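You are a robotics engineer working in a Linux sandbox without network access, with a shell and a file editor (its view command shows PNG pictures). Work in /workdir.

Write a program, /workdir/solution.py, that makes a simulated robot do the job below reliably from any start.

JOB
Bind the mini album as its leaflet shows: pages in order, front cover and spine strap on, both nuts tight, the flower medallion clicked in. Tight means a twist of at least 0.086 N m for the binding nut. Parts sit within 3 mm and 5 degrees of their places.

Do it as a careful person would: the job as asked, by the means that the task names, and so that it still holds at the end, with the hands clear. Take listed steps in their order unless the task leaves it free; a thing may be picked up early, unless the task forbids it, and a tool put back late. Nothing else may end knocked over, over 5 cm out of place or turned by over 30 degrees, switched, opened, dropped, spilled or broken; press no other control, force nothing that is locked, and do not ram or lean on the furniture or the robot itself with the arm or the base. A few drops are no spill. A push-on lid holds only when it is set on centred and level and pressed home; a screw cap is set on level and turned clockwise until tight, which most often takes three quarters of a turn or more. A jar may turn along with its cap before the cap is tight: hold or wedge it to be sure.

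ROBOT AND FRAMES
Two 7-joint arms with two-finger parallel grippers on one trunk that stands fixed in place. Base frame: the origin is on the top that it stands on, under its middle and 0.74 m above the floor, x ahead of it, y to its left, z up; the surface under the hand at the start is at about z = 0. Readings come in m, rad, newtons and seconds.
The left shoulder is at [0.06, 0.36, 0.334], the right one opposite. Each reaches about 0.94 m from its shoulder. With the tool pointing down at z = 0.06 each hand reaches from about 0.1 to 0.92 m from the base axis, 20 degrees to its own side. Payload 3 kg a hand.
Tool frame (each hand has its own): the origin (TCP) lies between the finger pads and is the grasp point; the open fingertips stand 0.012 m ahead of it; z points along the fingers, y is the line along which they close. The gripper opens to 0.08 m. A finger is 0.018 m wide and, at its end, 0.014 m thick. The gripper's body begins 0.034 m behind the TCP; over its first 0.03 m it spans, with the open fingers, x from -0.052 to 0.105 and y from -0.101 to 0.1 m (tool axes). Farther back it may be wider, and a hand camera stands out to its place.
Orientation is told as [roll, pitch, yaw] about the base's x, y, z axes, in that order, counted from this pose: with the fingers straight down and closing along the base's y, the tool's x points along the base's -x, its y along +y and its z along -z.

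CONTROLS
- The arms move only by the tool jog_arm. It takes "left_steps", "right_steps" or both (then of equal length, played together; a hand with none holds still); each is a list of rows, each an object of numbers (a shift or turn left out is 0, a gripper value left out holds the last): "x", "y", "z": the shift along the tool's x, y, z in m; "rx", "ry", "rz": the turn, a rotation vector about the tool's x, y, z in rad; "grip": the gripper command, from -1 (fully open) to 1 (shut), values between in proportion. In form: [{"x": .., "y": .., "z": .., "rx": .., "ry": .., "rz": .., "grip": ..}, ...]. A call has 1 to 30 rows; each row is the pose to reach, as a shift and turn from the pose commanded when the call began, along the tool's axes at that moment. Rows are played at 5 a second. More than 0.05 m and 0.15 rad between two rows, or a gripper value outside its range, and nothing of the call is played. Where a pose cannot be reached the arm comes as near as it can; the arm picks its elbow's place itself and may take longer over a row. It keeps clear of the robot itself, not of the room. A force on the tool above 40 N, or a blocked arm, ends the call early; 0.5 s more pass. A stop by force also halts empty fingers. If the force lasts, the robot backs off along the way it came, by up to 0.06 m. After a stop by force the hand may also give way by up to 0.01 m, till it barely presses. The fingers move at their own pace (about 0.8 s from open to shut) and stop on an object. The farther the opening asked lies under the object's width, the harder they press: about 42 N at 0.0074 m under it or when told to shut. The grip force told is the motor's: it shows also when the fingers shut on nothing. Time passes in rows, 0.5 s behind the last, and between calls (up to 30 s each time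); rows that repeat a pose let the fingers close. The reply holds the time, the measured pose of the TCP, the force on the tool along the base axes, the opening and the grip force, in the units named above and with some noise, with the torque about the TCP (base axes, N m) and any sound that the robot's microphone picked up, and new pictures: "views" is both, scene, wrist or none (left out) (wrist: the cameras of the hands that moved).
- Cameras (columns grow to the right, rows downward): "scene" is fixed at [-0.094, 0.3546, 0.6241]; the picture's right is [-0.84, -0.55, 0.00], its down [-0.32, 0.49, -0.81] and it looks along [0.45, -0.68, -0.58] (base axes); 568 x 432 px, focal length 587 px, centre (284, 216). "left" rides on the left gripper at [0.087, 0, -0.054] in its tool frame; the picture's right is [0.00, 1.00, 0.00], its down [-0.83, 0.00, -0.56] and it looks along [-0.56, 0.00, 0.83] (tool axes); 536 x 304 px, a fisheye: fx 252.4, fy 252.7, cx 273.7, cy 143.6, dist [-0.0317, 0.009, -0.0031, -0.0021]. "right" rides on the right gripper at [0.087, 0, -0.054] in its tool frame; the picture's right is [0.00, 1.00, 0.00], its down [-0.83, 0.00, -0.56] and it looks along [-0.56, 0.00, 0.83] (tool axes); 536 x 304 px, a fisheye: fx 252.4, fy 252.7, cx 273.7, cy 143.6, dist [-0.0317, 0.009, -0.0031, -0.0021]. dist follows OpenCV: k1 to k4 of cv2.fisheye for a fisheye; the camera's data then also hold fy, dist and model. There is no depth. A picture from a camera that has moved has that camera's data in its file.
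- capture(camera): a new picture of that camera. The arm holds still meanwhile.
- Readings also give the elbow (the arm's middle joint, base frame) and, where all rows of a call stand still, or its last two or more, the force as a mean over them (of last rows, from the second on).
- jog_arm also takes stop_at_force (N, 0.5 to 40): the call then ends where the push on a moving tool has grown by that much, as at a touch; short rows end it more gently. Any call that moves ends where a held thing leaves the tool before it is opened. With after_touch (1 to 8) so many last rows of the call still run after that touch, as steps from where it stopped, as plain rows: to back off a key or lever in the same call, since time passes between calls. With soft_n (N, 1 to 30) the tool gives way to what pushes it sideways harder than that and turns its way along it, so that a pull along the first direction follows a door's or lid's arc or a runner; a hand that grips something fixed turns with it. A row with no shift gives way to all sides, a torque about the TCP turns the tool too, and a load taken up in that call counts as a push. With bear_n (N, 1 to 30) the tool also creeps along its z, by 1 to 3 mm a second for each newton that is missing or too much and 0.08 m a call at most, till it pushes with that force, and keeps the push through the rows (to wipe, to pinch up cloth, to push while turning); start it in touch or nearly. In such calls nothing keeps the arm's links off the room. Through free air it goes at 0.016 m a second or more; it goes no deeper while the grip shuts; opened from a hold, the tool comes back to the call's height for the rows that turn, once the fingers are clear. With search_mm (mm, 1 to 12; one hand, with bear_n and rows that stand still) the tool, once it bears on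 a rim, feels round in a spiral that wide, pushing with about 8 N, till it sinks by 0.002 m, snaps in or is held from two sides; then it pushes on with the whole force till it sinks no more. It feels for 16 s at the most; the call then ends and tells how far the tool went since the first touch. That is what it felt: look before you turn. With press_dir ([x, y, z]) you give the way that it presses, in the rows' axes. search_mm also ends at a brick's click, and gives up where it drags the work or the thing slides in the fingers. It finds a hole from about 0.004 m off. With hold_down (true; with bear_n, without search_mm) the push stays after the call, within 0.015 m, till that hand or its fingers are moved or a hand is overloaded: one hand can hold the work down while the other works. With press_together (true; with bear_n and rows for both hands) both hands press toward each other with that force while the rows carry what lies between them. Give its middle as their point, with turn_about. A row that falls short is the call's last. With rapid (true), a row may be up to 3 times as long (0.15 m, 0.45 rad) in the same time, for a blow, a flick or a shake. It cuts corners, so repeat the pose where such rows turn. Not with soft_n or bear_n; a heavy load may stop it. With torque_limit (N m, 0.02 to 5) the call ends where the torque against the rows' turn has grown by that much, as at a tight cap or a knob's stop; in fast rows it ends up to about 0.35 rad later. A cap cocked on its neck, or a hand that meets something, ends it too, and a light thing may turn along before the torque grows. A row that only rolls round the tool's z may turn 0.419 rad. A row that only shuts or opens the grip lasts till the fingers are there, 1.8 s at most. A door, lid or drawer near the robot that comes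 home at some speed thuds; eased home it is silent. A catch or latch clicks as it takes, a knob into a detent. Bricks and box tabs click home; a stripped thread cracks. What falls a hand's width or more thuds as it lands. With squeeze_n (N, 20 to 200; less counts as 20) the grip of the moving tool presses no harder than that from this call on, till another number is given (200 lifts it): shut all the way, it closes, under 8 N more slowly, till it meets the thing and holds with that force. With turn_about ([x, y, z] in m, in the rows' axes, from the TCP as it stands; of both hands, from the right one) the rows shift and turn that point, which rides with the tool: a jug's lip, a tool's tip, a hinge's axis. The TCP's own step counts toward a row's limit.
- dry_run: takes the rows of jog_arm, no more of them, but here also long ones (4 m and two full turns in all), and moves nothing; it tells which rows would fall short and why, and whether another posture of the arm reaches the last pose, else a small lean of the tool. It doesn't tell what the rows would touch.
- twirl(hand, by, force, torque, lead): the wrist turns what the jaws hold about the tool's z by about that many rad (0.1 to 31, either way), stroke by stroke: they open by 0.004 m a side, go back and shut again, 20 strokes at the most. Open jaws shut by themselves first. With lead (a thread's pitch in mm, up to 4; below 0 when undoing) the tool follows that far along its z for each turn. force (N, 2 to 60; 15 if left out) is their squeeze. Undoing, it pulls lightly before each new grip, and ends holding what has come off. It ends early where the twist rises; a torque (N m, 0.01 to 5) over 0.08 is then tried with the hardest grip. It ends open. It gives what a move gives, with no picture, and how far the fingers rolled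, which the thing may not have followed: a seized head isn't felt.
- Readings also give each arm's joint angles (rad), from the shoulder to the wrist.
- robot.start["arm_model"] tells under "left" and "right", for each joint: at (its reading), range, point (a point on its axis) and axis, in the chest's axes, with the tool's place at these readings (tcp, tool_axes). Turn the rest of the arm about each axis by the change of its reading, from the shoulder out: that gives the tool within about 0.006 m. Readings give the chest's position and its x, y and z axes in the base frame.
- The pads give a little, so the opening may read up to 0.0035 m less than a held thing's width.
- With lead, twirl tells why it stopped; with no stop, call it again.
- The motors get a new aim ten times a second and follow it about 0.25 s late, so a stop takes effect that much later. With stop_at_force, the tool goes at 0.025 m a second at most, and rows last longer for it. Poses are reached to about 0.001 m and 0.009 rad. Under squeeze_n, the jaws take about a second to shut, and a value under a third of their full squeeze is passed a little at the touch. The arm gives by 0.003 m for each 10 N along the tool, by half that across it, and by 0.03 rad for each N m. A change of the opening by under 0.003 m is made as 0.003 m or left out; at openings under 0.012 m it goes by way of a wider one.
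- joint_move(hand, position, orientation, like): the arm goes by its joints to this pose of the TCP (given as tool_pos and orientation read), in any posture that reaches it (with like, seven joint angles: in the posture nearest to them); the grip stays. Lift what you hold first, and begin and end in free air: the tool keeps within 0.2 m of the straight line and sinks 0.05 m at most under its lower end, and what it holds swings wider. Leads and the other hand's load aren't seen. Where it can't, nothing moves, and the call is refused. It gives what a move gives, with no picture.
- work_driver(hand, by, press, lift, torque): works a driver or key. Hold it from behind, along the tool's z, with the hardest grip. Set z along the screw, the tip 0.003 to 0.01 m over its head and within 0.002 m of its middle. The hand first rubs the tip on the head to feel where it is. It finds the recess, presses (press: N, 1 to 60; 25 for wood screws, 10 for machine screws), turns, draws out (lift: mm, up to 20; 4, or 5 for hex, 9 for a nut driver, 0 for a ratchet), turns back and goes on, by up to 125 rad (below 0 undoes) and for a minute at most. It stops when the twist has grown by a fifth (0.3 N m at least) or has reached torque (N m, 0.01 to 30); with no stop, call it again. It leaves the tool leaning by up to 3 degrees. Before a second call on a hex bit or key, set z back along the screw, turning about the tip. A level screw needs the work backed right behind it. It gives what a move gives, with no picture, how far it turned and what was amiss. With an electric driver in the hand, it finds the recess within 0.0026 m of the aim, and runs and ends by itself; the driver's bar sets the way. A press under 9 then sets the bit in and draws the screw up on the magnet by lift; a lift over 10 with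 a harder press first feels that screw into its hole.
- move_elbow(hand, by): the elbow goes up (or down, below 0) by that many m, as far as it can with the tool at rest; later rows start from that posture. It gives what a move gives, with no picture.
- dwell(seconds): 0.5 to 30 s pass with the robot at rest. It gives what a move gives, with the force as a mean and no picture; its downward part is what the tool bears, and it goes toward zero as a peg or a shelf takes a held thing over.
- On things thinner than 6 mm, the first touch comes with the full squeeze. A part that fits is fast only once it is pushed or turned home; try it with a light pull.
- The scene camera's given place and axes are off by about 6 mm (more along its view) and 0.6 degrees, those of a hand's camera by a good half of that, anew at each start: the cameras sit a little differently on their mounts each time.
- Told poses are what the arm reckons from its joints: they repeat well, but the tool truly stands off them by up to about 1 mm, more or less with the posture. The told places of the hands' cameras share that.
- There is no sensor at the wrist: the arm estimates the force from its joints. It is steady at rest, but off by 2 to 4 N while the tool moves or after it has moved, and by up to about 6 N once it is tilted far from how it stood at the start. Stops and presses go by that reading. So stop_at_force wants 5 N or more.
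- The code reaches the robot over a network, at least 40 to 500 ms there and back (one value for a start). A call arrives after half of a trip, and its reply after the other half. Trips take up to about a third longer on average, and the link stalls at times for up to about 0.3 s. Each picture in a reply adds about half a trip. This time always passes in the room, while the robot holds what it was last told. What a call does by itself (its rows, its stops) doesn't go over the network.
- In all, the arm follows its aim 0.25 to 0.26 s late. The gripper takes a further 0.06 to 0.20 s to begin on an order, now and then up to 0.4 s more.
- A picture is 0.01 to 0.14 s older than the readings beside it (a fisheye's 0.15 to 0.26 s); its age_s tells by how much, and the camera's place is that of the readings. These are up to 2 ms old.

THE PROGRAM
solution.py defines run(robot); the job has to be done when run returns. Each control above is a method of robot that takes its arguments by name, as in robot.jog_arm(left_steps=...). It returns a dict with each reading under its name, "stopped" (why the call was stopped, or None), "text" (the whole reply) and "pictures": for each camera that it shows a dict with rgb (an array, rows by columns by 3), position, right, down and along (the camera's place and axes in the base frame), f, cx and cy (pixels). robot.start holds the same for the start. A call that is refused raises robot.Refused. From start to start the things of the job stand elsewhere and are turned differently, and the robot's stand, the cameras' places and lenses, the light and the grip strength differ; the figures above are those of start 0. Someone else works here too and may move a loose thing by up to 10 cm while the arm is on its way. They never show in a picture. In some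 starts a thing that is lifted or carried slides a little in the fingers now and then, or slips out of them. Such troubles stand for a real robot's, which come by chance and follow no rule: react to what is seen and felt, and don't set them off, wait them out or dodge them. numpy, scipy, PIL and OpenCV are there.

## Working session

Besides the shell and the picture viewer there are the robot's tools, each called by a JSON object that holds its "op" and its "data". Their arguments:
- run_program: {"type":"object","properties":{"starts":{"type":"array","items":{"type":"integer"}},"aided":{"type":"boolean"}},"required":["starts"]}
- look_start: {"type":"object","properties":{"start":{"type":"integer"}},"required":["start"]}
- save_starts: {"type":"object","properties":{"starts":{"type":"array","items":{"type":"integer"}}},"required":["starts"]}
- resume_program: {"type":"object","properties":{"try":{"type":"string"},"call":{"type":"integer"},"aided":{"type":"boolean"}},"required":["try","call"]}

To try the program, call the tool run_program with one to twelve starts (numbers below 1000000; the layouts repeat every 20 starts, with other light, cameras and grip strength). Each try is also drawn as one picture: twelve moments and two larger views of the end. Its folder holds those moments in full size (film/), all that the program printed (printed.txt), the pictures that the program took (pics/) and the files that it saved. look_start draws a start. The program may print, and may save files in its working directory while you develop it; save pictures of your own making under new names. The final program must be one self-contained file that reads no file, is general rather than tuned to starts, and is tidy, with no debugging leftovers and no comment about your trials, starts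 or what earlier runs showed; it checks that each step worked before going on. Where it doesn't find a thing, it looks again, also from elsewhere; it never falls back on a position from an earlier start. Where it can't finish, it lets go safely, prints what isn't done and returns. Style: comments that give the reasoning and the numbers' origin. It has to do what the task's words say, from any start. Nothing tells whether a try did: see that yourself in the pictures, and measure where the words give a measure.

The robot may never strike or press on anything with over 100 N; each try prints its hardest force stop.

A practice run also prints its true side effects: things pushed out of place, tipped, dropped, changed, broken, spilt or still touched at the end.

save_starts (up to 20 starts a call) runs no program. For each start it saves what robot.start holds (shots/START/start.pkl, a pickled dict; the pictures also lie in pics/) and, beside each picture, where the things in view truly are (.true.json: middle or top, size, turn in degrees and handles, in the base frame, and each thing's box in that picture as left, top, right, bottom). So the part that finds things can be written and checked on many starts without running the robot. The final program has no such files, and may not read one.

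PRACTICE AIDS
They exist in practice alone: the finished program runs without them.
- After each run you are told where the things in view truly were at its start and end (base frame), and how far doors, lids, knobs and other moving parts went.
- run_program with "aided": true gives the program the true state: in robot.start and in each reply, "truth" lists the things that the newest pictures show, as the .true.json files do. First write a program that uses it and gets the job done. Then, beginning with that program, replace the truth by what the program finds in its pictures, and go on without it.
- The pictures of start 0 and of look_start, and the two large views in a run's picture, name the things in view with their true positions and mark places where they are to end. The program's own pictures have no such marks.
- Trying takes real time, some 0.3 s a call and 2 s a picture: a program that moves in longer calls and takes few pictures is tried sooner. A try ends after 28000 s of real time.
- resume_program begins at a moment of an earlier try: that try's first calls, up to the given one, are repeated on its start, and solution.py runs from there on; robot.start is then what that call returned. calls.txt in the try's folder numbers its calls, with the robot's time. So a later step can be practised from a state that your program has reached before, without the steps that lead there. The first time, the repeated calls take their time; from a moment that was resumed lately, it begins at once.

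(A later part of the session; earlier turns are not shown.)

```bash
cd /workdir && cat s/c_tkit.py s/d_motion.py
```

```text
# ----------------------------------------------------------------------------------------- kit
# Sizes and colours were measured on the kit. A card's frame has x along its length and y toward
# its spine; every part's origin lies in the middle of its top face.

POSTS = np.array([[32, 21, 0], [-32, 21, 0]]) * MM  # on the back cover; also the cards' holes
POST_TIP = 0.024
SOCKET = np.array([0, -8, 0]) * MM  # the medallion's hole in the front cover
# Log ratios of red to green and of green to blue, with the grey top as neutral.
TINTS = {"red": (0.76, -0.06), "green": (-0.32, 0.28), "yellow": (0.24, 0.76),
         "purple": (0.32, -0.47), "navy": (-0.11, -0.22)}


def box(x, y0, y1, band=0):
    """Points of a rectangle, in mm; with `band`, of a strip that wide around it instead."""
    grid = np.mgrid[-x - band:x + band + 0.1, y0 - band:y1 + band + 0.1].reshape(2, -1).T
    outside = np.maximum(np.abs(grid[:, 0]) - x, np.maximum(y0 - grid[:, 1], grid[:, 1] - y1))
    return grid[outside > 1.5] if band else grid


def ring(inner, outer):
    grid = np.mgrid[-outer:outer + 0.1:0.5, -outer:outer + 0.1:0.5].reshape(2, -1).T
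    return grid[(np.hypot(*grid.T) >= inner) & (np.hypot(*grid.T) <= outer)]


@dataclass(eq=False)
class Part:
    name: str
    width: float  # between the fingers
    thickness: float
    rest: float  # height of its top where the kit presents it
    seat: float  # and in the finished album
    period: float  # the turn after which it looks the same; 0 if it is round
    shape: Shape  # for measuring it
    template: list  # for finding it: (cue, weight, points in mm)
    least: float  # merit (template score plus share of matched features) that tells it from other things


def card(name, colour, motif, phase, thickness, seat):
    """A page or cover, printed with a staggered 12.5 mm lattice of light (+1) or dark motifs."""
    grid = np.array([(12.5 * row, 6.25 * (row % 2) + 12.5 * column)
                     for row in range(-3, 4) for column in range(-3, 3)]) + phase
    grid = grid[(grid[:, 1] > -23) & (grid[:, 1] < (8 if colour else 19))]
    if colour == "navy":  # no motifs in the medallion's ring
        grid = grid[np.hypot(grid[:, 0], grid[:, 1] + 8) > 21]
    spots = [(x, y, 3.2, motif, 1) for x, y in grid]
    # Edges and holes have depth, which shifts them in a slanted view; they count little.
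    edges = outline(50, 29, 5, 3, 0.03)
    template = [("dots", 0.5 * motif, grid), ("dots", -0.5 * motif, np.r_[grid + [6, 0], grid - [6, 0]])]
    if colour:  # the colour ends at the plain spine; the card waits on rails 0.016 high
        spots += [(x, 21, 2.8, -1, 0.03) for x in (-32, 32)]
        edges += line((-50, 12.5), (50, 12.5), 4, (0, 1), 0.03)
        template += [(colour, 0.7, box(48, -27, 10)), (colour, -0.7, box(50, -29, 12.5, 8))]
    else:
        template += [("pale", 0.6, box(46, -25, 25, 3.5)), ("pale", -0.6, box(50, -29, 29, 6))]
    rest = 0.016 + thickness if colour else seat
    return Part(name, 0.058, thickness, rest, seat, 2 * np.pi, Shape(spots, edges), template, 1.55)


BACK = card("back cover", None, -1, (0.4, 4.0), 0.0027, 0.0027)
CARDS = [  # in the order of the leaflet's steps 2 to 6
    card("red page", "red", 1, (0.55, -0.3), 0.0024, 0.0051),
    card("green page", "green", 1, (-0.9, -0.3), 0.0024, 0.0075),
    card("yellow page", "yellow", -1, (-0.9, -0.3), 0.0024, 0.0099),
    card("purple page", "purple", 1, (0.55, -0.3), 0.0024, 0.0123),
    card("front cover", "navy", 1, (-0.9, -0.3), 0.003, 0.0153)]
FRONT = CARDS[-1]
STRAP = Part("spine strap", 0.008, 0.002, 0.018, 0.0173, np.pi,
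             Shape([(x, 0, 3, -1, 1) for x in (-32, 32)], outline(45, 6.5, 8, 1, 0.3)),
             [("brass", 0.7, box(43, -5, 5)), ("brass", -0.8, box(45, -6.5, 6.5, 6)),
              ("dark", 0.5, np.r_[ring(0, 1.5) + [32, 0], ring(0, 1.5) - [32, 0]])], 1.6)
NUT = Part("binding nut", 0.016, 0.012, 0.020, 0.0293, 0,
           Shape([(0, 0, 2.6, -1, 1)], circle(0, 0, 7.7, 12, 0.2, z=-1)),  # its top is chamfered
           [("brass", 0.7, ring(3.5, 7)), ("brass", -0.8, ring(11, 14)), ("dark", 0.5, ring(0, 1.5))], 1.7)
MEDALLION = Part("flower medallion", 0.026, 0.0106, 0.0236, 0.0236, 0,  # its top is the rim's
                 GlassFace([], circle(0, 0, 10.8, 32)),
                 [("gilt", 0.8, ring(11, 14)), ("gilt", -0.8, ring(0, 7)), ("gilt", -0.2, ring(17, 20)),
                  ("face", 0.6, ring(0, 7)), ("face", -0.4, ring(11.5, 14))], 1.3)

# What shows clearly of a part between the fingers, where that is not all of its top.
IN_HAND = {NUT: Shape([(0, 0, 2.6, -1, 1)], circle(0, 0, 2.6, 8, 0.1)),
           STRAP: Shape([], line((-45, -6), (-45, 6), 6, (1, 0)) + circle(-32, 0, 3, 8, 0.5)
                        + line((-44, 6.5), (-22, 6.5), 2, (0, 1)) + line((-44, -6.5), (-22, -6.5), 2, (0, 1)))}


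def cues(view, middle, half, z, cell):
    """Maps of what tells parts apart, seen from above on the plane at height z."""
    xs, ys = (np.arange(m - h, m + h, cell) for m, h in zip(middle, half))
    points = np.dstack([*np.meshgrid(xs, ys, indexing="ij"), np.full((len(xs), len(ys)), z)])
    shades, seen = view.sample(points)

    def blur(image, size):
        return cv2.GaussianBlur(image, (0, 0), size * MM / cell)

    def ramp(value, span):
        return np.clip(value / span, 0, 1)

    light, tint = shades.mean(2), -np.diff(shades, axis=2)
    red, yellow = tint[..., 0], tint[..., 1]
    smooth, dots = blur(tint, 2), blur(light, 1.5) - blur(light, 4.5)
    maps = {name: np.exp(-((smooth - colour) ** 2).sum(2) / (0.45 * np.hypot(*colour)) ** 2)
            for name, colour in TINTS.items()}
    maps["dots"] = np.clip(dots / (2.5 * blur(np.abs(dots), 10) + 0.01), -1, 1)
    maps["pale"] = ramp(light - blur(light, 25) + yellow, 0.25)
    # Brass is yellow, or white where it mirrors a lamp.
    glare = ramp(light - blur(light, 12) - 0.1, 0.15) * ramp(0.2 - np.abs(red), 0.1)
    maps["brass"] = np.maximum(ramp(yellow - 0.22, 0.25) * (red > -0.05), glare)
    maps["gilt"] = ramp(yellow - 0.1, 0.4)
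    maps["dark"] = np.clip((blur(light, 3.5) - blur(light, 1)) / 0.2, -1, 1)
    maps["face"] = ramp(red - np.abs(yellow - 0.05) + 0.1, 0.15)  # pink flowers on grey
    return points, {name: (image * seen).astype(np.float32) for name, image in maps.items()}


def sweep(view, part, middle, half, z):
    """Level poses at which the part's template suits the picture: (score, pose), best first."""
    cell = 2 if part.width > 0.03 else 1  # mm
    points, maps = cues(view, middle, half, z, cell * MM)
    size = int(max(np.abs(spots).max() for _, _, spots in part.template) * 1.2 / cell) + 2
    peaks = []
    for yaw in np.arange(0, max(part.period, 0.01), 0.04 * cell):
        kernels = {cue: np.zeros((2 * size + 1, 2 * size + 1), np.float32) for cue, _, _ in part.template}
        for cue, weight, spots in part.template:
            cells = np.round(spots @ frame([0, 0, 0, yaw])[:2, :2].T / cell).astype(int) + size
            np.add.at(kernels[cue], tuple(cells.T), weight / len(spots))
        score = sum(cv2.filter2D(maps[cue], -1, kernel, borderType=cv2.BORDER_CONSTANT)
                    for cue, kernel in kernels.items())
        tops = np.argwhere((score == cv2.dilate(score, np.ones((5, 5)))) & (score > part.least - 1))
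        peaks += [(score[i, j], np.r_[points[i, j], yaw]) for i, j in tops]
    kept = []
    for score, pose in sorted(peaks, key=lambda peak: -peak[0])[:300]:
        if all(gap(pose, other) > 8 * MM or abs(wrap(pose[3] - other[3])) > 0.4 for _, other in kept):
            kept.append((score, pose))
    return [(score, frame(pose)) for score, pose in kept[:4] if score > kept[0][0] - 0.4]


def posts_stand(view, pose):
    """Whether the back cover's posts are on the side where this pose puts them."""
    def contrast(feet):
        shafts = apply(pose, feet[:, None] + np.outer(np.linspace(0.003, 0.019, 9), [0, 0, 1]))
        shades = view.sample(shafts)[0]
        return np.mean(shades[..., 0] - 2 * shades[..., 2])  # darker and yellower than the card
    return contrast(POSTS) > contrast(-POSTS)


def locate(view, part, middle, half, z, allowance=0):
    """Where the part may lie within `half` of `middle`: (merit, pose), best first."""
    # Only a card is large enough to show its height in one picture, and the medallion its tilt.
    rise, tilt = (0.004, 0.05) if part.width > 0.03 else (FIXED, 0.3 if part is MEDALLION else FIXED)
    spread = [0.005, 0.005, rise, 0.1 if part.period else FIXED, tilt, tilt]
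    found = []
    for score, guess in sweep(view, part, middle, half, z):
        pose, share = part.shape.fit([view], guess, spread)
        merit = score + share + allowance
        if share > 0.4 and merit > part.least and (part is not BACK or posts_stand(view, pose)):
            found.append((merit, pose))
    return sorted(found, key=lambda lead: -lead[0])

# ---------------------------------------------------------------------------------------- arms

TOOL_AXES = np.diag([-1.0, 1.0, -1.0])  # the tool's axes at yaw = pitch = roll = 0
CARRY_Z = 0.065  # a held part clears the tallest kit part (0.035) and has little way to fall
HIGH_Z = 0.17  # fingertips clear the glue brush (0.122) of the kit next door
TIPS = 0.012  # the fingertips stand this far ahead of the TCP
TOUCH = 8  # N; the force reading is off by up to 4 N in motion
# Lowest corners of the camera and of the gripper's body, from the robot's data sheet.
BODY = np.array([[-0.105, 0, 0.042], [-0.05, 0.05, 0.04], [-0.05, -0.05, 0.04],
                 [0, 0.1, 0.034], [0, -0.1, 0.034], [0.052, 0, 0.034]])


class Arm:
    """One arm: its kinematics, routes that the robot has checked, and moves to given poses."""

    def __init__(self, robot, side):
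        self.robot, self.side, self.reading = robot, side, robot.start
        model = robot.start["arm_model"][side]
        chest = np.array(robot.start["chest position"])
        self.zero, self.limits = np.array(model["at"]), np.array(model["range"])
        self.axes, self.pivots = np.array(model["axis"]), np.array(model["point"]) + chest
        self.tcp, self.tool = np.array(model["tcp"]) + chest, np.array(model["tool_axes"]).T
        self.base = self.pivots[0, :2]
        self.row = None  # frame of the leftmost card on the rails, once it has been seen
        self.pose = self.unwind(self.measured())  # the commanded pose, which rows start from

    def read(self, name):
        return self.reading[f"{self.side}_{name}"]

    def measured(self):
        return np.r_[self.read("tool_pos"), self.read("orientation")[::-1]]

    def wrist_roll(self, pose):
        """Joint 7 for this pose, with the elbow upright and the tool about vertical."""
        away = pose[:2] - self.base
        return self.axes[0, 2] * (np.arctan2(away[1], away[0]) - pose[3])

    def unwind(self, pose):
        """The same pose with the one yaw, of those a full turn apart, that suits joint 7."""
        pose = np.array(pose, float)
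        off = self.wrist_roll(pose) - self.limits[6].mean()
        pose[3] += self.axes[0, 2] * (off - wrap(off))
        return pose

    def chain(self, joints):
        """TCP, tool axes, and each joint's axis and pivot at these joint angles."""
        turns = Rotation.from_rotvec(self.axes * (joints - self.zero)[:, None]).as_matrix()
        turn, shift, axes, pivots = np.eye(3), np.zeros(3), [], []
        for axis, pivot, own in zip(self.axes, self.pivots, turns):
            axes.append(turn @ axis)
            pivots.append(turn @ pivot + shift)
            shift, turn = turn @ (pivot - own @ pivot) + shift, turn @ own
        return turn @ self.tcp + shift, turn @ self.tool, np.array(axes), np.array(pivots)

    def at_ease(self, pose):
        """Whether the pose is reached with the elbow upright and no joint near its end.

        Near a joint's end the controller swings the elbow out, blind to the room.
        """
        roll = self.wrist_roll(pose)
        joints = np.array([roll + self.axes[0, 2] * pose[3], 0.3, 0, 2.0, 0, 1.0, roll])
        wanted, free = frame(pose)[:3, :3] @ TOOL_AXES, [0, 1, 3, 4, 5, 6]
        for _ in range(25):
            tcp, tool, axes, pivots = self.chain(joints)
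            miss = np.r_[pose[:3] - tcp, Rotation.from_matrix(wanted @ tool.T).as_rotvec()]
            if np.linalg.norm(miss) < 2 * MM:
                room = np.minimum(joints - self.limits[:, 0], self.limits[:, 1] - joints)
                return room.min() > 0.05 and room[6] > 0.25 and joints[3] > 0.55
            jacobian = np.c_[np.cross(axes, tcp - pivots), axes].T[:, free]
            step = np.linalg.solve(jacobian.T @ jacobian + 1e-4 * np.eye(6), jacobian.T @ miss)
            joints[free] += step * min(1, 0.5 / np.abs(step).max())
        return False

    def has_room(self, pose):
        """Whether the hand keeps clear of the robot's mast and bases and of the tall things."""
        body, wrist = apply(frame(pose), BODY), apply(frame(pose), [0, 0, 0.27])
        other = self.base * [1, -1]
        if gap(wrist, other) < 0.21 or gap(pose, (0, 0)) < 0.11:
            return False
        # The radii are those at which the robot refuses a move, plus 5 mm.
        for centre, radius in (((0, 0), 0.04), (self.base, 0.115), (other, 0.115)):
            if pose[2] < HIGH_Z and min(gap(point, centre) for point in body) < radius:
                return False
        if self.row is None:
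            return True
        # The leaflet leans away from 0.074 beyond the cards' middles, by 27 degrees. The glue
        # brush stands from 0.1 left of the row.
        x, y, _ = apply(np.linalg.inv(self.row), body).T
        z = body[:, 2]
        return bool(np.all((x < 0.06 + 0.5 * z) & ((y < 0.085) | (x < 0.003) | (z > 0.135))))

    def can(self, *poses):
        return all(self.has_room(pose) and self.at_ease(self.unwind(pose)) for pose in poses)

    def rows(self, poses):
        """Rows for jog_arm; a turn keeps growing beyond half a turn instead of flipping."""
        axes = frame(self.pose)[:3, :3] @ TOOL_AXES
        rows, last = [], np.zeros(3)
        for pose in poses:
            turn = Rotation.from_matrix(axes.T @ frame(pose)[:3, :3] @ TOOL_AXES).as_rotvec()
            other = turn * (1 - 2 * np.pi / max(np.linalg.norm(turn), 1e-9))
            last = min(turn, other, key=lambda t: np.linalg.norm(t - last))
            values = np.r_[axes.T @ (pose[:3] - self.pose[:3]), last]
            rows.append(dict(zip(("x", "y", "z", "rx", "ry", "rz"), map(float, values))))
        return rows

    def clear(self, poses):
        """The robot's own word on whether it can follow these poses without meeting itself."""
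        try:
            reply = self.robot.dry_run(**{self.side + "_steps": self.rows(poses)})
        except self.robot.Refused:
            return False
        return "fall short" not in reply["text"]

    def ways(self, start, goal):
        """Ways from pose to pose: up, across and down; they differ in where the hand turns."""
        z = max(CARRY_Z, min(max(start[2], goal[2]), HIGH_Z))
        a, b = at_height(start, max(start[2], z)), at_height(goal, max(goal[2], z))
        radius = min(0.33, gap(a, self.base), gap(b, self.base))
        # The hand is 0.2 m wide, so it turns on the half of the way that is farther from the
        # leaflets, which stand beyond the pages.
        late = a[0] > b[0]
        for begin, end, bulge in ((0.5, 1, 0), (0.25, 0.75, 0), (0.5, 0.75, 0.06), (0.25, 0.5, 0.06)):
            if not late:
                begin, end = 1 - end, 1 - begin
            way = [a]
            for part in (0.25, 0.5, 0.75, 1):
                place = a[:3] + part * (b[:3] - a[:3])
                room = max(0, 0.27 - place[0])  # bulge away from the mast, never up to the pages
                place[0] += min(bulge, room) * (part < 1)
                away = place[:2] - self.base
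                place[:2] = self.base + away * max(1, radius / np.linalg.norm(away))
                turned = np.clip((part - begin) / (end - begin), 0, 1)
                way.append(np.r_[place, a[3:] + turned * (b[3:] - a[3:])])
            yield way + [goal]

    def route(self, *goals):
        """A checked list of poses that visits the goals in turn, or None."""
        goals = [self.unwind(goal) for goal in goals]
        if not self.can(*goals):
            return None
        path = [self.pose]
        for goal in goals:
            way = next((w for w in self.ways(path[-1], goal)
                        if self.can(*w[1:]) and self.clear(path[1:] + w)), None)
            if way is None:
                return None
            path += way
        return path[1:]

    def jog(self, poses, grips=None, **options):
        """Play up to 30 poses; returns whether the last one was commanded without a stop."""
        rows = self.rows(poses)
        for row, opening in zip(rows, grips or []):
            if opening is not None:
                row["grip"] = float(np.clip(1 - 2 * opening / 0.08, -1, 1))
        self.reading = self.robot.jog_arm(**{self.side + "_steps": rows}, **options)
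        # A press may leave the tool some millimetres short of its aim, but never sideways.
        done = not self.reading["stopped"] and gap(self.measured(), poses[-1]) < 6 * MM
        done = done and abs(self.measured()[2] - poses[-1][2]) < 15 * MM
        if done:
            self.pose = np.array(poses[-1], float)
        else:
            self.pose = self.unwind(self.measured())
        return done

    def move(self, *goals, step=0.04, opening=None, **options):
        """Straight moves through the goals, in rows of at most `step` and 0.13 rad."""
        poses, last = [], self.pose
        for goal in goals:
            change = np.array(goal) - last
            count = int(np.ceil(max(np.linalg.norm(change[:3]) / step, np.linalg.norm(change[3:]) / 0.13)))
            poses += [last + change * (i + 1) / count for i in range(count)]
            last = np.array(goal, float)
        poses.append(last)
        return all(self.jog(poses[i:i + 30], [opening], **options) for i in range(0, len(poses), 30))

    def travel(self, goal, opening=None):
        """Go to a pose by a checked route; returns whether the hand got there."""
        path = self.route(goal)
        return path is not None and self.move(*path, opening=opening)

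    def park(self):
        """Out of the other arm's way: high up, straight ahead of the own shoulder."""
        home = np.r_[0.40, self.base[1], 0.50, 0, 0, 0]
        return np.linalg.norm(self.pose - home) < 0.01 or self.travel(home)
```

```bash
cd /workdir && cat s/e_hand.py s/f_find.py
```

```text
class Hand(Arm):
    """An arm with its camera and gripper."""

    def __init__(self, robot, side):
        super().__init__(robot, side)
        self.mount = np.zeros(6)  # the camera's error on its mount; see calibrate
        self.load = None  # the part in the fingers
        self.held = None  # its pose in the hand's frame
        self.origin = None  # and the hand's pose when it took the part

    def look(self):
        # A picture is up to 0.26 s old, so the arm has to be at rest for a moment first.
        self.reading = self.robot.dwell(seconds=0.5)
        return View(self.robot.capture(camera=self.side)["pictures"][self.side], self.measured(), self.mount)

    def calibrate(self, sightings):
        """Find the mount at which each card stays in one place, level and at its known height.

        `sightings` maps a card to a list of (view, pose).
        """
        cards = [(frame(np.r_[pose_of(seen[0][1])[:2], part.rest, pose_of(seen[0][1])[3]]),
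                  [view for view, _ in seen], [part.shape.matches(view, pose) for view, pose in seen])
                 for part, seen in sightings.items()]
        views = {view for _, seen_in, _ in cards for view in seen_in}

        def residuals(x):
            for view in views:
                view.remount(x[:6])
            return np.concatenate([misfit(seen_in, found, pose @ frame(change))
                                   for (pose, seen_in, found), change in zip(cards, x[6:].reshape(-1, 4))])

        # The data sheet puts the mount's error at some 4 mm and 6 mrad.
        self.mount = solve(residuals, [0.004] * 3 + [0.006] * 3 + [0.02, 0.02, 0.0001, 0.1] * len(cards))[:6]

    def approach(self, goal, *lifts):
        """Come down in steps to the last of these heights over the goal.

        Joint friction leaves the hand up to 0.7 mm off, much the same while it keeps moving one
        way, so each step makes up for the error of the one before.
        """
        bias = np.zeros(6)
        for lift in lifts:
            aim = self.unwind(at_height(goal, goal[2] + lift))
            if not self.move(aim - bias, step=0.015, stop_at_force=TOUCH):
                raise Trouble("the hand met something on its way down")
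            bias += wrap(self.measured() - aim)
        return self.unwind(goal) - bias

    def rise(self, z=CARRY_Z):
        if self.pose[2] < z:
            self.move(at_height(self.pose, min(z, self.pose[2] + 0.012)), step=0.004)
            self.move(at_height(self.pose, z), step=0.02)

    def shut(self, squeeze):
        """Close the fingers; returns their opening."""
        self.jog([self.pose] * 4, [0], squeeze_n=squeeze)
        return self.read("opening")

    def open(self, width):
        self.jog([self.pose] * 2, [width])
        self.load = None

    def grips(self, part):
        """Whether the opening suits this part; the pads give by 1 to 3.5 mm."""
        return abs(self.read("opening") + MM - part.width) < 0.003

    def see_load(self, view, state="carried"):
        """Measure the part in the fingers anew; returns its pose.

        The camera tells a small part's direction well and its distance poorly, so `state` says
        how it can have moved: "taken" (sideways on its support), "carried" (down) or "pushed"
        (up, or for the strap: tipped by a post).
        """
        part = self.load
        if not self.grips(part):
            raise Trouble(f"the {part.name} has slipped out of the fingers")
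        tips = (0, 0.07, -0.07, 0.16, -0.16, 0.3, -0.3)
        if part in CARDS:
            spread, moves = [0.005, 0.002, 0.004, 0.05, 0.1, 0.02], [(z, tip) for tip in tips for z in (0, -0.003, 0.003)]
        elif state == "taken":
            spread, moves = [0.002, 0.002] + [FIXED] * 4, [(0, 0)]
        elif state == "pushed" and part is STRAP:
            spread, moves = [FIXED] * 4 + [0.1, FIXED], [(0, tip) for tip in tips]
        else:
            spread, moves = [FIXED, FIXED, 0.003] + [FIXED] * 3, [(z * MM, 0) for z in (0, -2.5, 2.5, -5, 5)]
        last = view.hand @ self.held
        shape = IN_HAND.get(part, part.shape)
        pose, share = shape.best_fit([view], [last @ frame([0, 0, z, 0, tip]) for z, tip in moves], spread)
        if share < 0.4:
            return last
        self.held = np.linalg.inv(view.hand) @ pose
        return pose

# ------------------------------------------------------------------------------ finding things

LOOSE = [0.005, 0.005, 0.004, 0.1, 0.02, 0.02]  # how far off a card's first sighting may be
FLAT = [0.005, 0.005, 0.0003, 0.1, 0.002, 0.002]  # the same for one that is known to lie flat
# Hand poses (x, y, z, yaw, pitch) from which the left camera covers the top before the robot.
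LEFT_VIEWS = [(0.30, 0.06, 0.2, 0, 0.5), (0.35, 0, 0.18, 0, 0.15), (0.35, -0.25, 0.18, 0, 0.15),
              (0.29, -0.27, 0.2, 0, 0.5), (0.28, -0.1, 0.2, 0, 0.5), (0.29, -0.15, 0.19, -1.5, 0.2),
              (0.22, -0.12, 0.19, -2.7, 0.2)]
# The right camera's are counted from the y of the rightmost card, as a wall may stand beyond it.
RIGHT_VIEWS = [(0.33, 0.06, 0.2, 0, 0.5), (0.35, 0.16, 0.18, 0, 0.15), (0.33, 0.28, 0.19, 0, 0.35),
               (0.3, 0.3, 0.19, 1.4, 0.2)]


def level(pose, z):
    """The frame at the same place and yaw, level and at height z."""
    x, y, _, yaw, _, _ = pose_of(pose)
    return frame([x, y, z, yaw])


def apart(a, b):
    """Distance of two frames as seen from above."""
    return gap(a[:2, 3], b[:2, 3])


def turn_between(a, b):
    return pose_of(np.linalg.inv(a) @ b)[3]


def tilt_of(pose):
    return np.arccos(min(1, pose[2, 2]))


def hover(pose):
    return at_height(pose, max(CARRY_Z, pose[2] + 0.04))


class Lookout:
    """Both hands, and what their cameras have found."""

    def __init__(self, robot):
        self.robot = robot
        self.hands = self.left, self.right = Hand(robot, "left"), Hand(robot, "right")
        self.leads = {}  # for each loose part: where it may lie, likeliest first
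        self.album = None  # the album's frame, on the table
        self.top = BACK  # the card that lies uppermost on it
        self.bound = []  # the posts whose nuts are tight
        self.views = []
        self.viewpoints = {self.left: LEFT_VIEWS}

    def go(self, hand, pose, opening=None):
        other = self.right if hand is self.left else self.left
        if not (other.park() and hand.travel(pose, opening)):
            raise Trouble(f"the {hand.side} hand did not get to {np.round(pose[:4], 2).tolist()}")

    def look_round(self, hand, poses):
        for pose in poses:
            try:
                self.go(hand, np.r_[pose, 0], None if hand.load else 0.08)
                yield hand.look()
            except Trouble as trouble:
                print("Skipping a viewpoint:", trouble)

    @staticmethod
    def scan(views, part, z):
        """Sightings of a part in wide views: (merit, view, pose), best first."""
        return sorted(((merit, view, pose) for view in views
                       for merit, pose in locate(view, part, (0.3, view.place[1]), (0.24, 0.3), z)),
                      key=lambda sighting: -sighting[0])

    def first_look(self, hand):
        """Look round with one hand, and calibrate its camera on the cards that it sees."""
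        views, sightings = list(self.look_round(hand, self.viewpoints[hand])), {}
        for part in [BACK] + CARDS:
            seen = [(view, pose) for merit, view, pose in self.scan(views, part, part.rest) if merit > 1.8]
            seen = [(view, pose) for view, pose in seen
                    if apart(pose, seen[0][1]) < 0.011 and abs(turn_between(pose, seen[0][1])) < 0.1]
            if seen:
                sightings[part] = seen
        if not sightings:
            raise Trouble(f"the {hand.side} camera sees no card")
        hand.calibrate(sightings)
        for view in views:
            view.remount(hand.mount)
        self.views += views
        for part, ((view, pose), *_) in sightings.items():
            self.leads.setdefault(part, [part.shape.fit([view], pose, LOOSE)[0]])

    def survey(self):
        for hand in self.hands:
            hand.park()
        self.first_look(self.left)
        row = sorted((self.leads[part][0] for part in CARDS if part in self.leads), key=lambda pose: pose[1, 3])
        for hand in self.hands:
            hand.row = row[-1]
        self.viewpoints[self.right] = np.add(RIGHT_VIEWS, [0, row[0][1, 3], 0, 0, 0])
        self.first_look(self.right)
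        self.album = level(self.leads.pop(BACK)[0], 0)
        for part in (STRAP, MEDALLION, NUT):
            leads = []
            for _, _, pose in self.scan(self.views, part, part.rest):
                if all(apart(pose, other) > 0.012 for other in leads):
                    leads.append(pose)
            self.leads[part] = leads[:4]

    def search(self, part, near):
        """Look for a part again from all viewpoints, the nearest first; yields what may be it."""
        for hand in self.hands:
            for view in self.look_round(hand, sorted(self.viewpoints[hand], key=lambda pose: gap(pose, near))):
                seen = [sighting for z in (part.thickness, part.rest) for sighting in self.scan([view], part, z)]
                poses = [pose for _, _, pose in sorted(seen, key=lambda sighting: -sighting[0])]
                yield from [pose for pose in poses if self.is_loose(part, pose)][:2]

    def is_loose(self, part, pose):
        return part is not NUT or all(gap(pose[:2, 3], apply(self.album, post)) > 0.012 for post in self.bound)

    def sight(self, view, part, lead):
        """The likeliest sighting of the part around a lead, or None."""
        # On the album the strap shows no dark holes, as the posts fill them.
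        allowance = 0.4 * (part is STRAP and apart(lead, self.album) < 0.03)
        for z in (lead[2, 3], part.thickness, part.rest):
            found = [(merit - 4 * apart(pose, lead), pose)
                     for merit, pose in locate(view, part, lead[:2, 3], (0.15, 0.15), z, allowance)
                     if self.is_loose(part, pose)]
            if found:
                pose = max(found, key=lambda sighting: sighting[0])[1]
                if part.period < 4:  # of the yaws at which it looks the same, keep the lead's
                    turn = turn_between(pose, lead)
                    pose = pose @ frame([0, 0, 0, np.round(turn / part.period) * part.period if part.period else turn])
                return pose
        return None

    def measure(self, hand, part, view, pose):
        """The exact pose of a part that the hand has just sighted, or None if it is not that part.

        A small part takes a second picture, from 0.05 m aside, to show its height.
        """
        if part not in CARDS:
            here = hand.pose
            sides = [np.r_[apply(level(frame(here), here[2]), [0, y, 0]), here[3:]] for y in (0.05, -0.05)]
            self.go(hand, next((side for side in sides if hand.can(side)), at_height(here, here[2] + 0.05)))
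            second = hand.look()
            other = self.sight(second, part, pose)
            if other is None:
                return None
            tilts = {MEDALLION: [0.3, 0.3], STRAP: [0.1, FIXED]}.get(part, [FIXED, FIXED])
            pose, share = part.shape.triangulate([(view, pose), (second, other)],
                                                 [0.01, 0.01, 0.01, 0.1 if part.period else FIXED, *tilts])
            if share < 0.5 or not part.thickness - 0.004 < pose[2, 3] < 0.05:
                return None
            # Where it lies level, or at the kit's height, that is surer than the two pictures.
            if tilt_of(pose) < 0.13:
                z = part.rest if abs(pose[2, 3] - part.rest) < 0.0015 else pose[2, 3]
                pose, _ = part.shape.fit([view], level(pose, z), [0.002, 0.002, FIXED, 0.05 if part.period else FIXED, FIXED, FIXED])
        elif tilt_of(pose) < 0.03:
            pose = level(pose, pose[2, 3])
        return pose

    def look_at_album(self, hand, yaw):
        """A close picture of the whole album, from beside it if a long load would hide it."""
        over = frame(np.r_[self.album[:3, 3], yaw])
        for side in (0.09, -0.09) if hand.load and hand.load.period else (0, 0.05, -0.05):
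            for ahead in (0.02, 0):
                pose = np.r_[apply(over, [ahead, side, CARRY_Z]), yaw, 0, 0]
                if hand.can(pose):
                    self.go(hand, pose)
                    return hand.look()
        raise Trouble("the album cannot be looked at")

    def see_album(self, view):
        """Measure the album by its top card; returns how far it has turned since the last look."""
        last = level(self.album, self.top.seat)
        guesses = [level(pose, self.top.seat) for _, pose in
                   locate(view, self.top, last[:2, 3], (0.16, 0.16), self.top.seat)]
        pose, share = self.top.shape.best_fit([view], guesses + [last], FLAT)
        if share < 0.5:
            raise Trouble("the album is not where it was")
        self.album = level(pose, 0)
        return turn_between(last, pose)

    def find_album(self, hand, yaw):
        """Look at the album, and again from the right place if it has been moved."""
        for _ in range(3):
            last, view = self.album, self.look_at_album(hand, yaw)
            self.see_album(view)
            if apart(last, self.album) < 0.02:
                return view
        raise Trouble("the album keeps moving")
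```

```bash
cd /workdir && cat s/g_job.py
```

```text
# ----------------------------------------------------------------------------------------- job

PAGE_GRIP = -0.004  # between the rails (0.018 from a card's middle), a little away from the brush
# TCP over a part's top while it is held. The fingertips then end 5 mm under the top of a flat
# part, and 3.5 mm over a nut's foot, which lets it be set on a post beside the strap's ridge.
OVER = {NUT: 0.0035, MEDALLION: 0.0065, STRAP: 0.0132}
PLAY = {NUT: 0.0047, MEDALLION: 0.001}  # how far over its seat a part stands before it is fastened
SHOULDER = 0.0173  # where a post's thin thread ends on its 4 mm shank
# The fingers straddle the strap within 0.62 rad; beyond that they would meet its ridge.
SECTOR = 0.5
CREEP = 0.4  # the thread's friction turns the album by up to this much during one nut's strokes
NUT_TURNS = (-SECTOR - CREEP, -CREEP, 0, SECTOR)
NUT_OPEN = 0.024
TURN_Z = 0.034  # the TCP while a nut is turned: fingertips 5 mm over the strap
# A hole finds its rounded post from 1.4 mm off. After a miss the aim goes round at that distance.
HOPS = np.array([(0, 0), (0, 1), (-1, -0.5), (1, -0.5), (0, -1.4), (1.3, 0.8), (-1.3, 0.8)]) * 1.1 * MM


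def opening_for(part):
    return part.width + 0.014


def grasps(part):
    """Poses of the hand in the frame of a part that it holds."""
    yaws = (0, np.pi) if part.period else np.arange(24) * np.pi / 12
    over = OVER.get(part, 0.007)
    # A pitched finger reaches lower with the corner of its 18 mm wide end.
    return [frame([PAGE_GRIP * (part in CARDS), 0, over + TIPS * np.cos(pitch) + 0.009 * abs(np.sin(pitch)) - TIPS, 0])
            @ frame([0, 0, 0, yaw, pitch]) for pitch in (0, -0.25, 0.3, 0.55) for yaw in yaws]


class Job(Lookout):
    def __init__(self, robot):
        super().__init__(robot)
        self.post = POSTS[0]  # the one that gets the next nut
        self.run_down = 0  # how far that nut has been turned

    def place_of(self, part, album):
        spot = {STRAP: POSTS.mean(0), MEDALLION: SOCKET, NUT: self.post}.get(part, np.zeros(3))
        return album @ frame([*spot[:2], part.seat])

    def in_place(self, part, pose):
        """Whether a part sits on the album. One that lies beside the posts is over 8 mm off."""
        place = self.place_of(part, self.album)
        return (apart(pose, place) < 0.007 and tilt_of(pose) < 0.13
                and -0.0017 < pose[2, 3] - part.seat < PLAY.get(part, 0) + 0.0017)

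    def seats(self, part, album, held):
        """Poses of a hand that holds the part as `held` and has it in its place on the album."""
        hands = [self.place_of(part, album) @ frame([0, 0, 0, yaw]) @ np.linalg.inv(held)
                 for yaw in np.arange(0, 6.2, part.period or np.pi / 12)]
        if part is MEDALLION:  # the fingers close along the spine, clear of the strap
            hands = [pose for pose in hands if abs(np.sin(turn_between(album, pose))) > 0.9]
        return [pose_of(pose) for pose in hands]

    def option(self, part, pose, album):
        """The plainest hand and grasp that take the part at this pose and bring it to the album."""
        def cost(option):
            hand, grasp = option
            yaw, pitch, roll = np.abs(pose_of(pose @ grasp)[3:])
            return 2 * roll + pitch + 1.5 * abs(pose_of(grasp)[4]) + 0.05 * yaw + 0.1 * (hand is self.right)

        for hand, grasp in sorted(((hand, grasp) for grasp in grasps(part) for hand in self.hands), key=cost):
            goal = pose_of(pose @ grasp)
            if hand.can(goal, hover(goal)) and any(map(hand.can, self.seats(part, album, np.linalg.inv(grasp)))):
                return hand, grasp
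        return None

    def upright(self, part, album, turns=(0,)):
        """A hand and its pose upright over the part's place, from which it can make these turns."""
        poses = [pose_of(self.place_of(part, album) @ frame([0, 0, 0, yaw])) for yaw in (0, np.pi)]
        for hand in self.hands:
            for pose in sorted(poses, key=lambda pose: abs(pose[3])):
                ends = [turned(hand.unwind(pose), turn) for turn in turns]
                if all(hand.has_room(end) and hand.at_ease(end) for end in ends):
                    return hand, hand.unwind(pose)
        raise Trouble(f"no hand reaches the place of the {part.name}")

    # ----- picking up

    def close_in(self, part, lead):
        """Follow a lead till the part is measured: hand, grasp and pose, or None."""
        for _ in range(4):
            option = self.option(part, lead, self.album)
            if option is None:
                return None
            hand, grasp = option
            self.go(hand, hover(pose_of(lead @ grasp)), opening_for(part))
            view = hand.look()
            pose = self.sight(view, part, lead)
            if pose is not None and part is STRAP and self.in_place(part, pose):
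                return hand, grasp, pose
            if pose is not None and apart(pose, lead) < 0.02:
                pose = self.measure(hand, part, view, pose)
            if pose is None:
                return None
            last, lead = lead, pose
            change = Rotation.from_matrix((np.linalg.inv(last) @ pose)[:3, :3]).magnitude()
            if apart(pose, last) < 0.015 and change < 0.2 and hand.can(pose_of(pose @ grasp)):
                return hand, grasp, pose
        return None

    def find(self, part):
        """Hand, grasp and pose for the part, wherever it lies now."""
        leads = self.leads.setdefault(part, [])
        near = (leads[0] if leads else self.album)[:2, 3]
        while leads:
            found = self.close_in(part, leads[0])
            if found:
                leads[0] = found[2]
                return found
            leads.pop(0)
        for lead in self.search(part, near):
            found = self.close_in(part, lead)
            if found:
                leads.insert(0, found[2])
                return found
        raise Trouble(f"the {part.name} is not to be found")

    def pick(self, part, hand, grasp, pose):
        goal = pose_of(pose @ grasp)
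        tips = [[x, y * (opening_for(part) / 2 + 0.014), -TIPS] for x in (-0.009, 0.009) for y in (-1, 1)]
        goal[2] += max(0, 0.0003 - apply(frame(goal), tips)[:, 2].min())  # they stay off the table
        self.go(hand, hover(goal))
        hand.approach(goal, 0.02, 0.008, 0)
        hand.shut(20)
        if not hand.grips(part):
            hand.open(opening_for(part))
            raise Trouble(f"the fingers missed the {part.name}")
        self.leads[part].pop(0)
        hand.load, hand.held, hand.origin = part, np.linalg.inv(frame(hand.measured())) @ pose, hand.pose
        if part is STRAP:  # the pads square it up
            hand.held = hand.held @ frame([0, 0, 0, -pose_of(hand.held)[3]])
        hand.see_load(hand.look(), "taken")
        hand.rise()

    def let_go(self, hand, z):
        """Open the fingers, and note that their load should now lie under them at height z."""
        part = hand.load
        self.leads[part].insert(0, level(frame(hand.measured()) @ hand.held, z))
        hand.open(opening_for(part))
        hand.rise()

    def put_in(self, part, place, fasten=None):
        """Go on from wherever the part is till it is seen in its place, then fasten it."""
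        for _ in range(9):
            try:
                hand = next((hand for hand in self.hands if hand.load is part), None)
                if hand is None:
                    hand, grasp, pose = self.find(part)
                    if self.in_place(part, pose):
                        if fasten:
                            fasten(pose)
                        self.leads[part].pop(0)
                        return
                    self.pick(part, hand, grasp, pose)
                place(hand)
            except Trouble as trouble:
                print("Trying again:", trouble)
                for hand in self.hands:
                    if hand.load and not hand.grips(hand.load):
                        self.let_go(hand, hand.load.thickness)
                    hand.rise()
        raise Trouble(f"the {part.name} is not in its place")

    # ----- setting down

    def aim(self, hand):
        """The pose at which the hand has its load in place, with the least turn from here."""
        poses = [pose for pose in self.seats(hand.load, self.album, hand.held) if hand.can(pose)]
        if not poses:
            raise Trouble(f"the {hand.side} hand does not reach the album")
        return min(poses, key=lambda pose: abs(hand.unwind(pose)[3] - hand.pose[3]))

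    def insert(self, hand, entry, depth, is_in):
        """Lower the load till it has entered its place.

        Its top is at `entry` when it meets the album, and is lowered by `depth` from there.
        `is_in` judges its pose after that.
        """
        part = hand.load
        hand.see_load(self.find_album(hand, self.aim(hand)[3]))
        self.go(hand, at_height(self.aim(hand), CARRY_Z))
        lift = entry - part.seat
        hand.approach(self.aim(hand), lift + 0.016)
        hand.see_load(hand.look())
        for hop in HOPS:
            goal = hand.approach(self.aim(hand) + np.r_[hop, np.zeros(4)], lift + 0.01, lift + 0.006, lift + 0.002)
            hand.move(at_height(goal, goal[2] + lift - depth), step=0.0012, stop_at_force=TOUCH)
            if is_in(hand.see_load(hand.look(), "pushed")):
                return
            hand.rise(goal[2] + lift + 0.01)
        raise Trouble(f"the {part.name} does not go into its place")

    def thread(self, hand):
        """Lower a card or the strap on to both posts and let it drop the last millimetres."""
        part = hand.load
        holes = POSTS - (part is STRAP) * POSTS.mean(0) - [0, 0, part.thickness]

        def height(pose):
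            return apply(pose, holes)[:, 2].max()

        self.insert(hand, POST_TIP + part.thickness, 0.005, lambda pose: height(pose) < POST_TIP - 0.0025)
        for _ in range(4):
            # A hole that is off by over 0.8 mm catches on the shoulder. Circling inward from the
            # thread's play of 1.3 mm draws the light album to the middle of the holes.
            seat = self.aim(hand)
            middle = at_height(hand.pose, seat[2] + SHOULDER + 0.002 + part.thickness - part.seat)
            circles = [middle + np.r_[np.cos(k * np.pi / 4), np.sin(k * np.pi / 4), np.zeros(4)] * radius
                       for k, radius in enumerate(np.linspace(0.002, 0.0006, 24))]
            hand.jog([middle] + circles + [middle], stop_at_force=TOUCH)
            # The fingertips stop 1.2 mm over the stack, which they would drag, and the nut board.
            lowest = max(seat[2] + 0.0005, max(part.seat - part.thickness, 0.008) + 0.0012 + TIPS)
            hand.move(at_height(middle, lowest), step=0.0012, stop_at_force=TOUCH)
            if height(hand.see_load(hand.look(), "pushed")) < SHOULDER - 0.0007:
                self.let_go(hand, part.seat)
                return
        raise Trouble(f"the {part.name} sticks on the posts")

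    def stack(self, card):
        def note(pose):
            self.album, self.top = level(pose, 0), card
        self.put_in(card, self.thread, note)

    def start_nut(self, hand):
        standing = NUT.seat + PLAY[NUT]
        self.insert(hand, POST_TIP + NUT.thickness, 0.003, lambda pose: pose[2, 3] < standing + MM)
        self.let_go(hand, standing)
        self.run_down = 0

    def start_medallion(self, hand):
        standing = MEDALLION.seat + PLAY[MEDALLION]
        self.insert(hand, MEDALLION.seat + 0.0025, 0.0025, lambda pose: pose[2, 3] < standing + 0.0009)
        self.let_go(hand, standing)

    # ----- fastening

    def stroke(self, hand, middle, half, step):
        """Take a new grip on the nut and turn it clockwise from `half` before to `half` after the
        middle pose, bearing on it. Returns the push at the end."""
        free = at_height(hand.pose, middle[2])
        back = list(np.linspace(free, turned(middle, half), 4))
        # The arm gives 1 mm for 2.4 N here, so 6 mm make 14 N; the pads hold about 21 N.
        pressed = at_height(middle, middle[2] - 0.006)
        turns = [turned(pressed, turn) for turn in np.linspace(half, -half, round(2 * half / step) + 1)]
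        grips = [None, NUT_OPEN, None, None, None, 0]
        if not hand.jog([free] + back + back[-1:] + turns, grips, squeeze_n=200) or not hand.grips(NUT):
            raise Trouble("the fingers lost the nut")
        return hand.read("contact_force")[2]

    def see_swing(self, view):
        """How far the album has turned about the nut in the fingers, by its navy cover."""
        turns = np.arange(-1.6, 0.3, 0.01)
        pivot = frame([*view.hand[:2, 3], FRONT.seat, pose_of(self.album)[3]])
        score = 0
        for sign, points in ((1, box(50, -29, 12.5)), (-1, box(50, -29, 12.5, 10))):
            points = np.c_[points * MM, np.zeros(len(points))] - self.post
            shades, seen = view.sample(np.array([apply(pivot @ frame([0, 0, 0, turn]), points) for turn in turns]))
            score += sign * (np.clip(shades[..., 2] - shades[..., 1], 0, 0.2) * seen).sum(1)
        return turns[score.argmax()]

    def screw(self, _):
        """Run the nut down and tighten it.

        There is no room for the other hand to hold the album, so the push on the nut holds it, and
        also gauges the twist: the album only turns along at 0.016 N m for each newton of push.
        With 7 N or more that is over 0.11 N m, against the 0.086 N m asked for.
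        """
        hand, over = self.upright(NUT, self.album, NUT_TURNS)
        self.find_album(hand, over[3])
        hand, over = self.upright(NUT, self.album, NUT_TURNS)
        self.go(hand, at_height(over, CARRY_Z), NUT_OPEN)
        over = hand.approach(at_height(over, TURN_Z), 0.015, 0.006, 0)
        unloaded, swing, proofs = hand.read("contact_force")[2], 0, 0
        try:
            while self.run_down < 9 * 2 * np.pi and swing > -CREEP:
                # The nut meets the strap after 5.9 turns. Short strokes from 5.5 on keep the album
                # from swinging far.
                half, step = (SECTOR, 0.25) if self.run_down < 5.5 * 2 * np.pi else (0.3, 0.1)
                push = self.stroke(hand, turned(over, swing), half, step) - unloaded
                self.run_down += 2 * half
                last, swing = swing, self.see_swing(hand.look())
                if swing < last - 0.1:
                    # Without the push, the tight nut carries the album back to where it lay.
                    free = at_height(hand.pose, hand.measured()[2] + 0.0005)
                    hand.move(free, turned(free, -swing))
                    swing, proofs = 0, proofs + (push > 7)
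                    if proofs == 3:
                        self.bound.append(self.post)
                        return
            raise Trouble("the nut is not tight yet")
        finally:
            hand.jog([at_height(hand.pose, hand.measured()[2] + 0.0005)] * 2, [None, NUT_OPEN])
            hand.rise()

    def click(self, pose):
        """Press the medallion home with the fingertips; the pads would slip at the 22 N it takes."""
        hand, over = self.upright(MEDALLION, self.album)
        over = np.r_[pose[:2, 3], MEDALLION.seat + TIPS, over[3:]]
        self.go(hand, hover(over), 0.004)
        over = hand.approach(over, 0.015, 0.008)
        hand.move(at_height(over, over[2] - 0.012), step=0.001, stop_at_force=32)
        heard = "snap" in hand.reading["text"]
        hand.rise()
        if not heard:
            raise Trouble("the medallion did not click")
```

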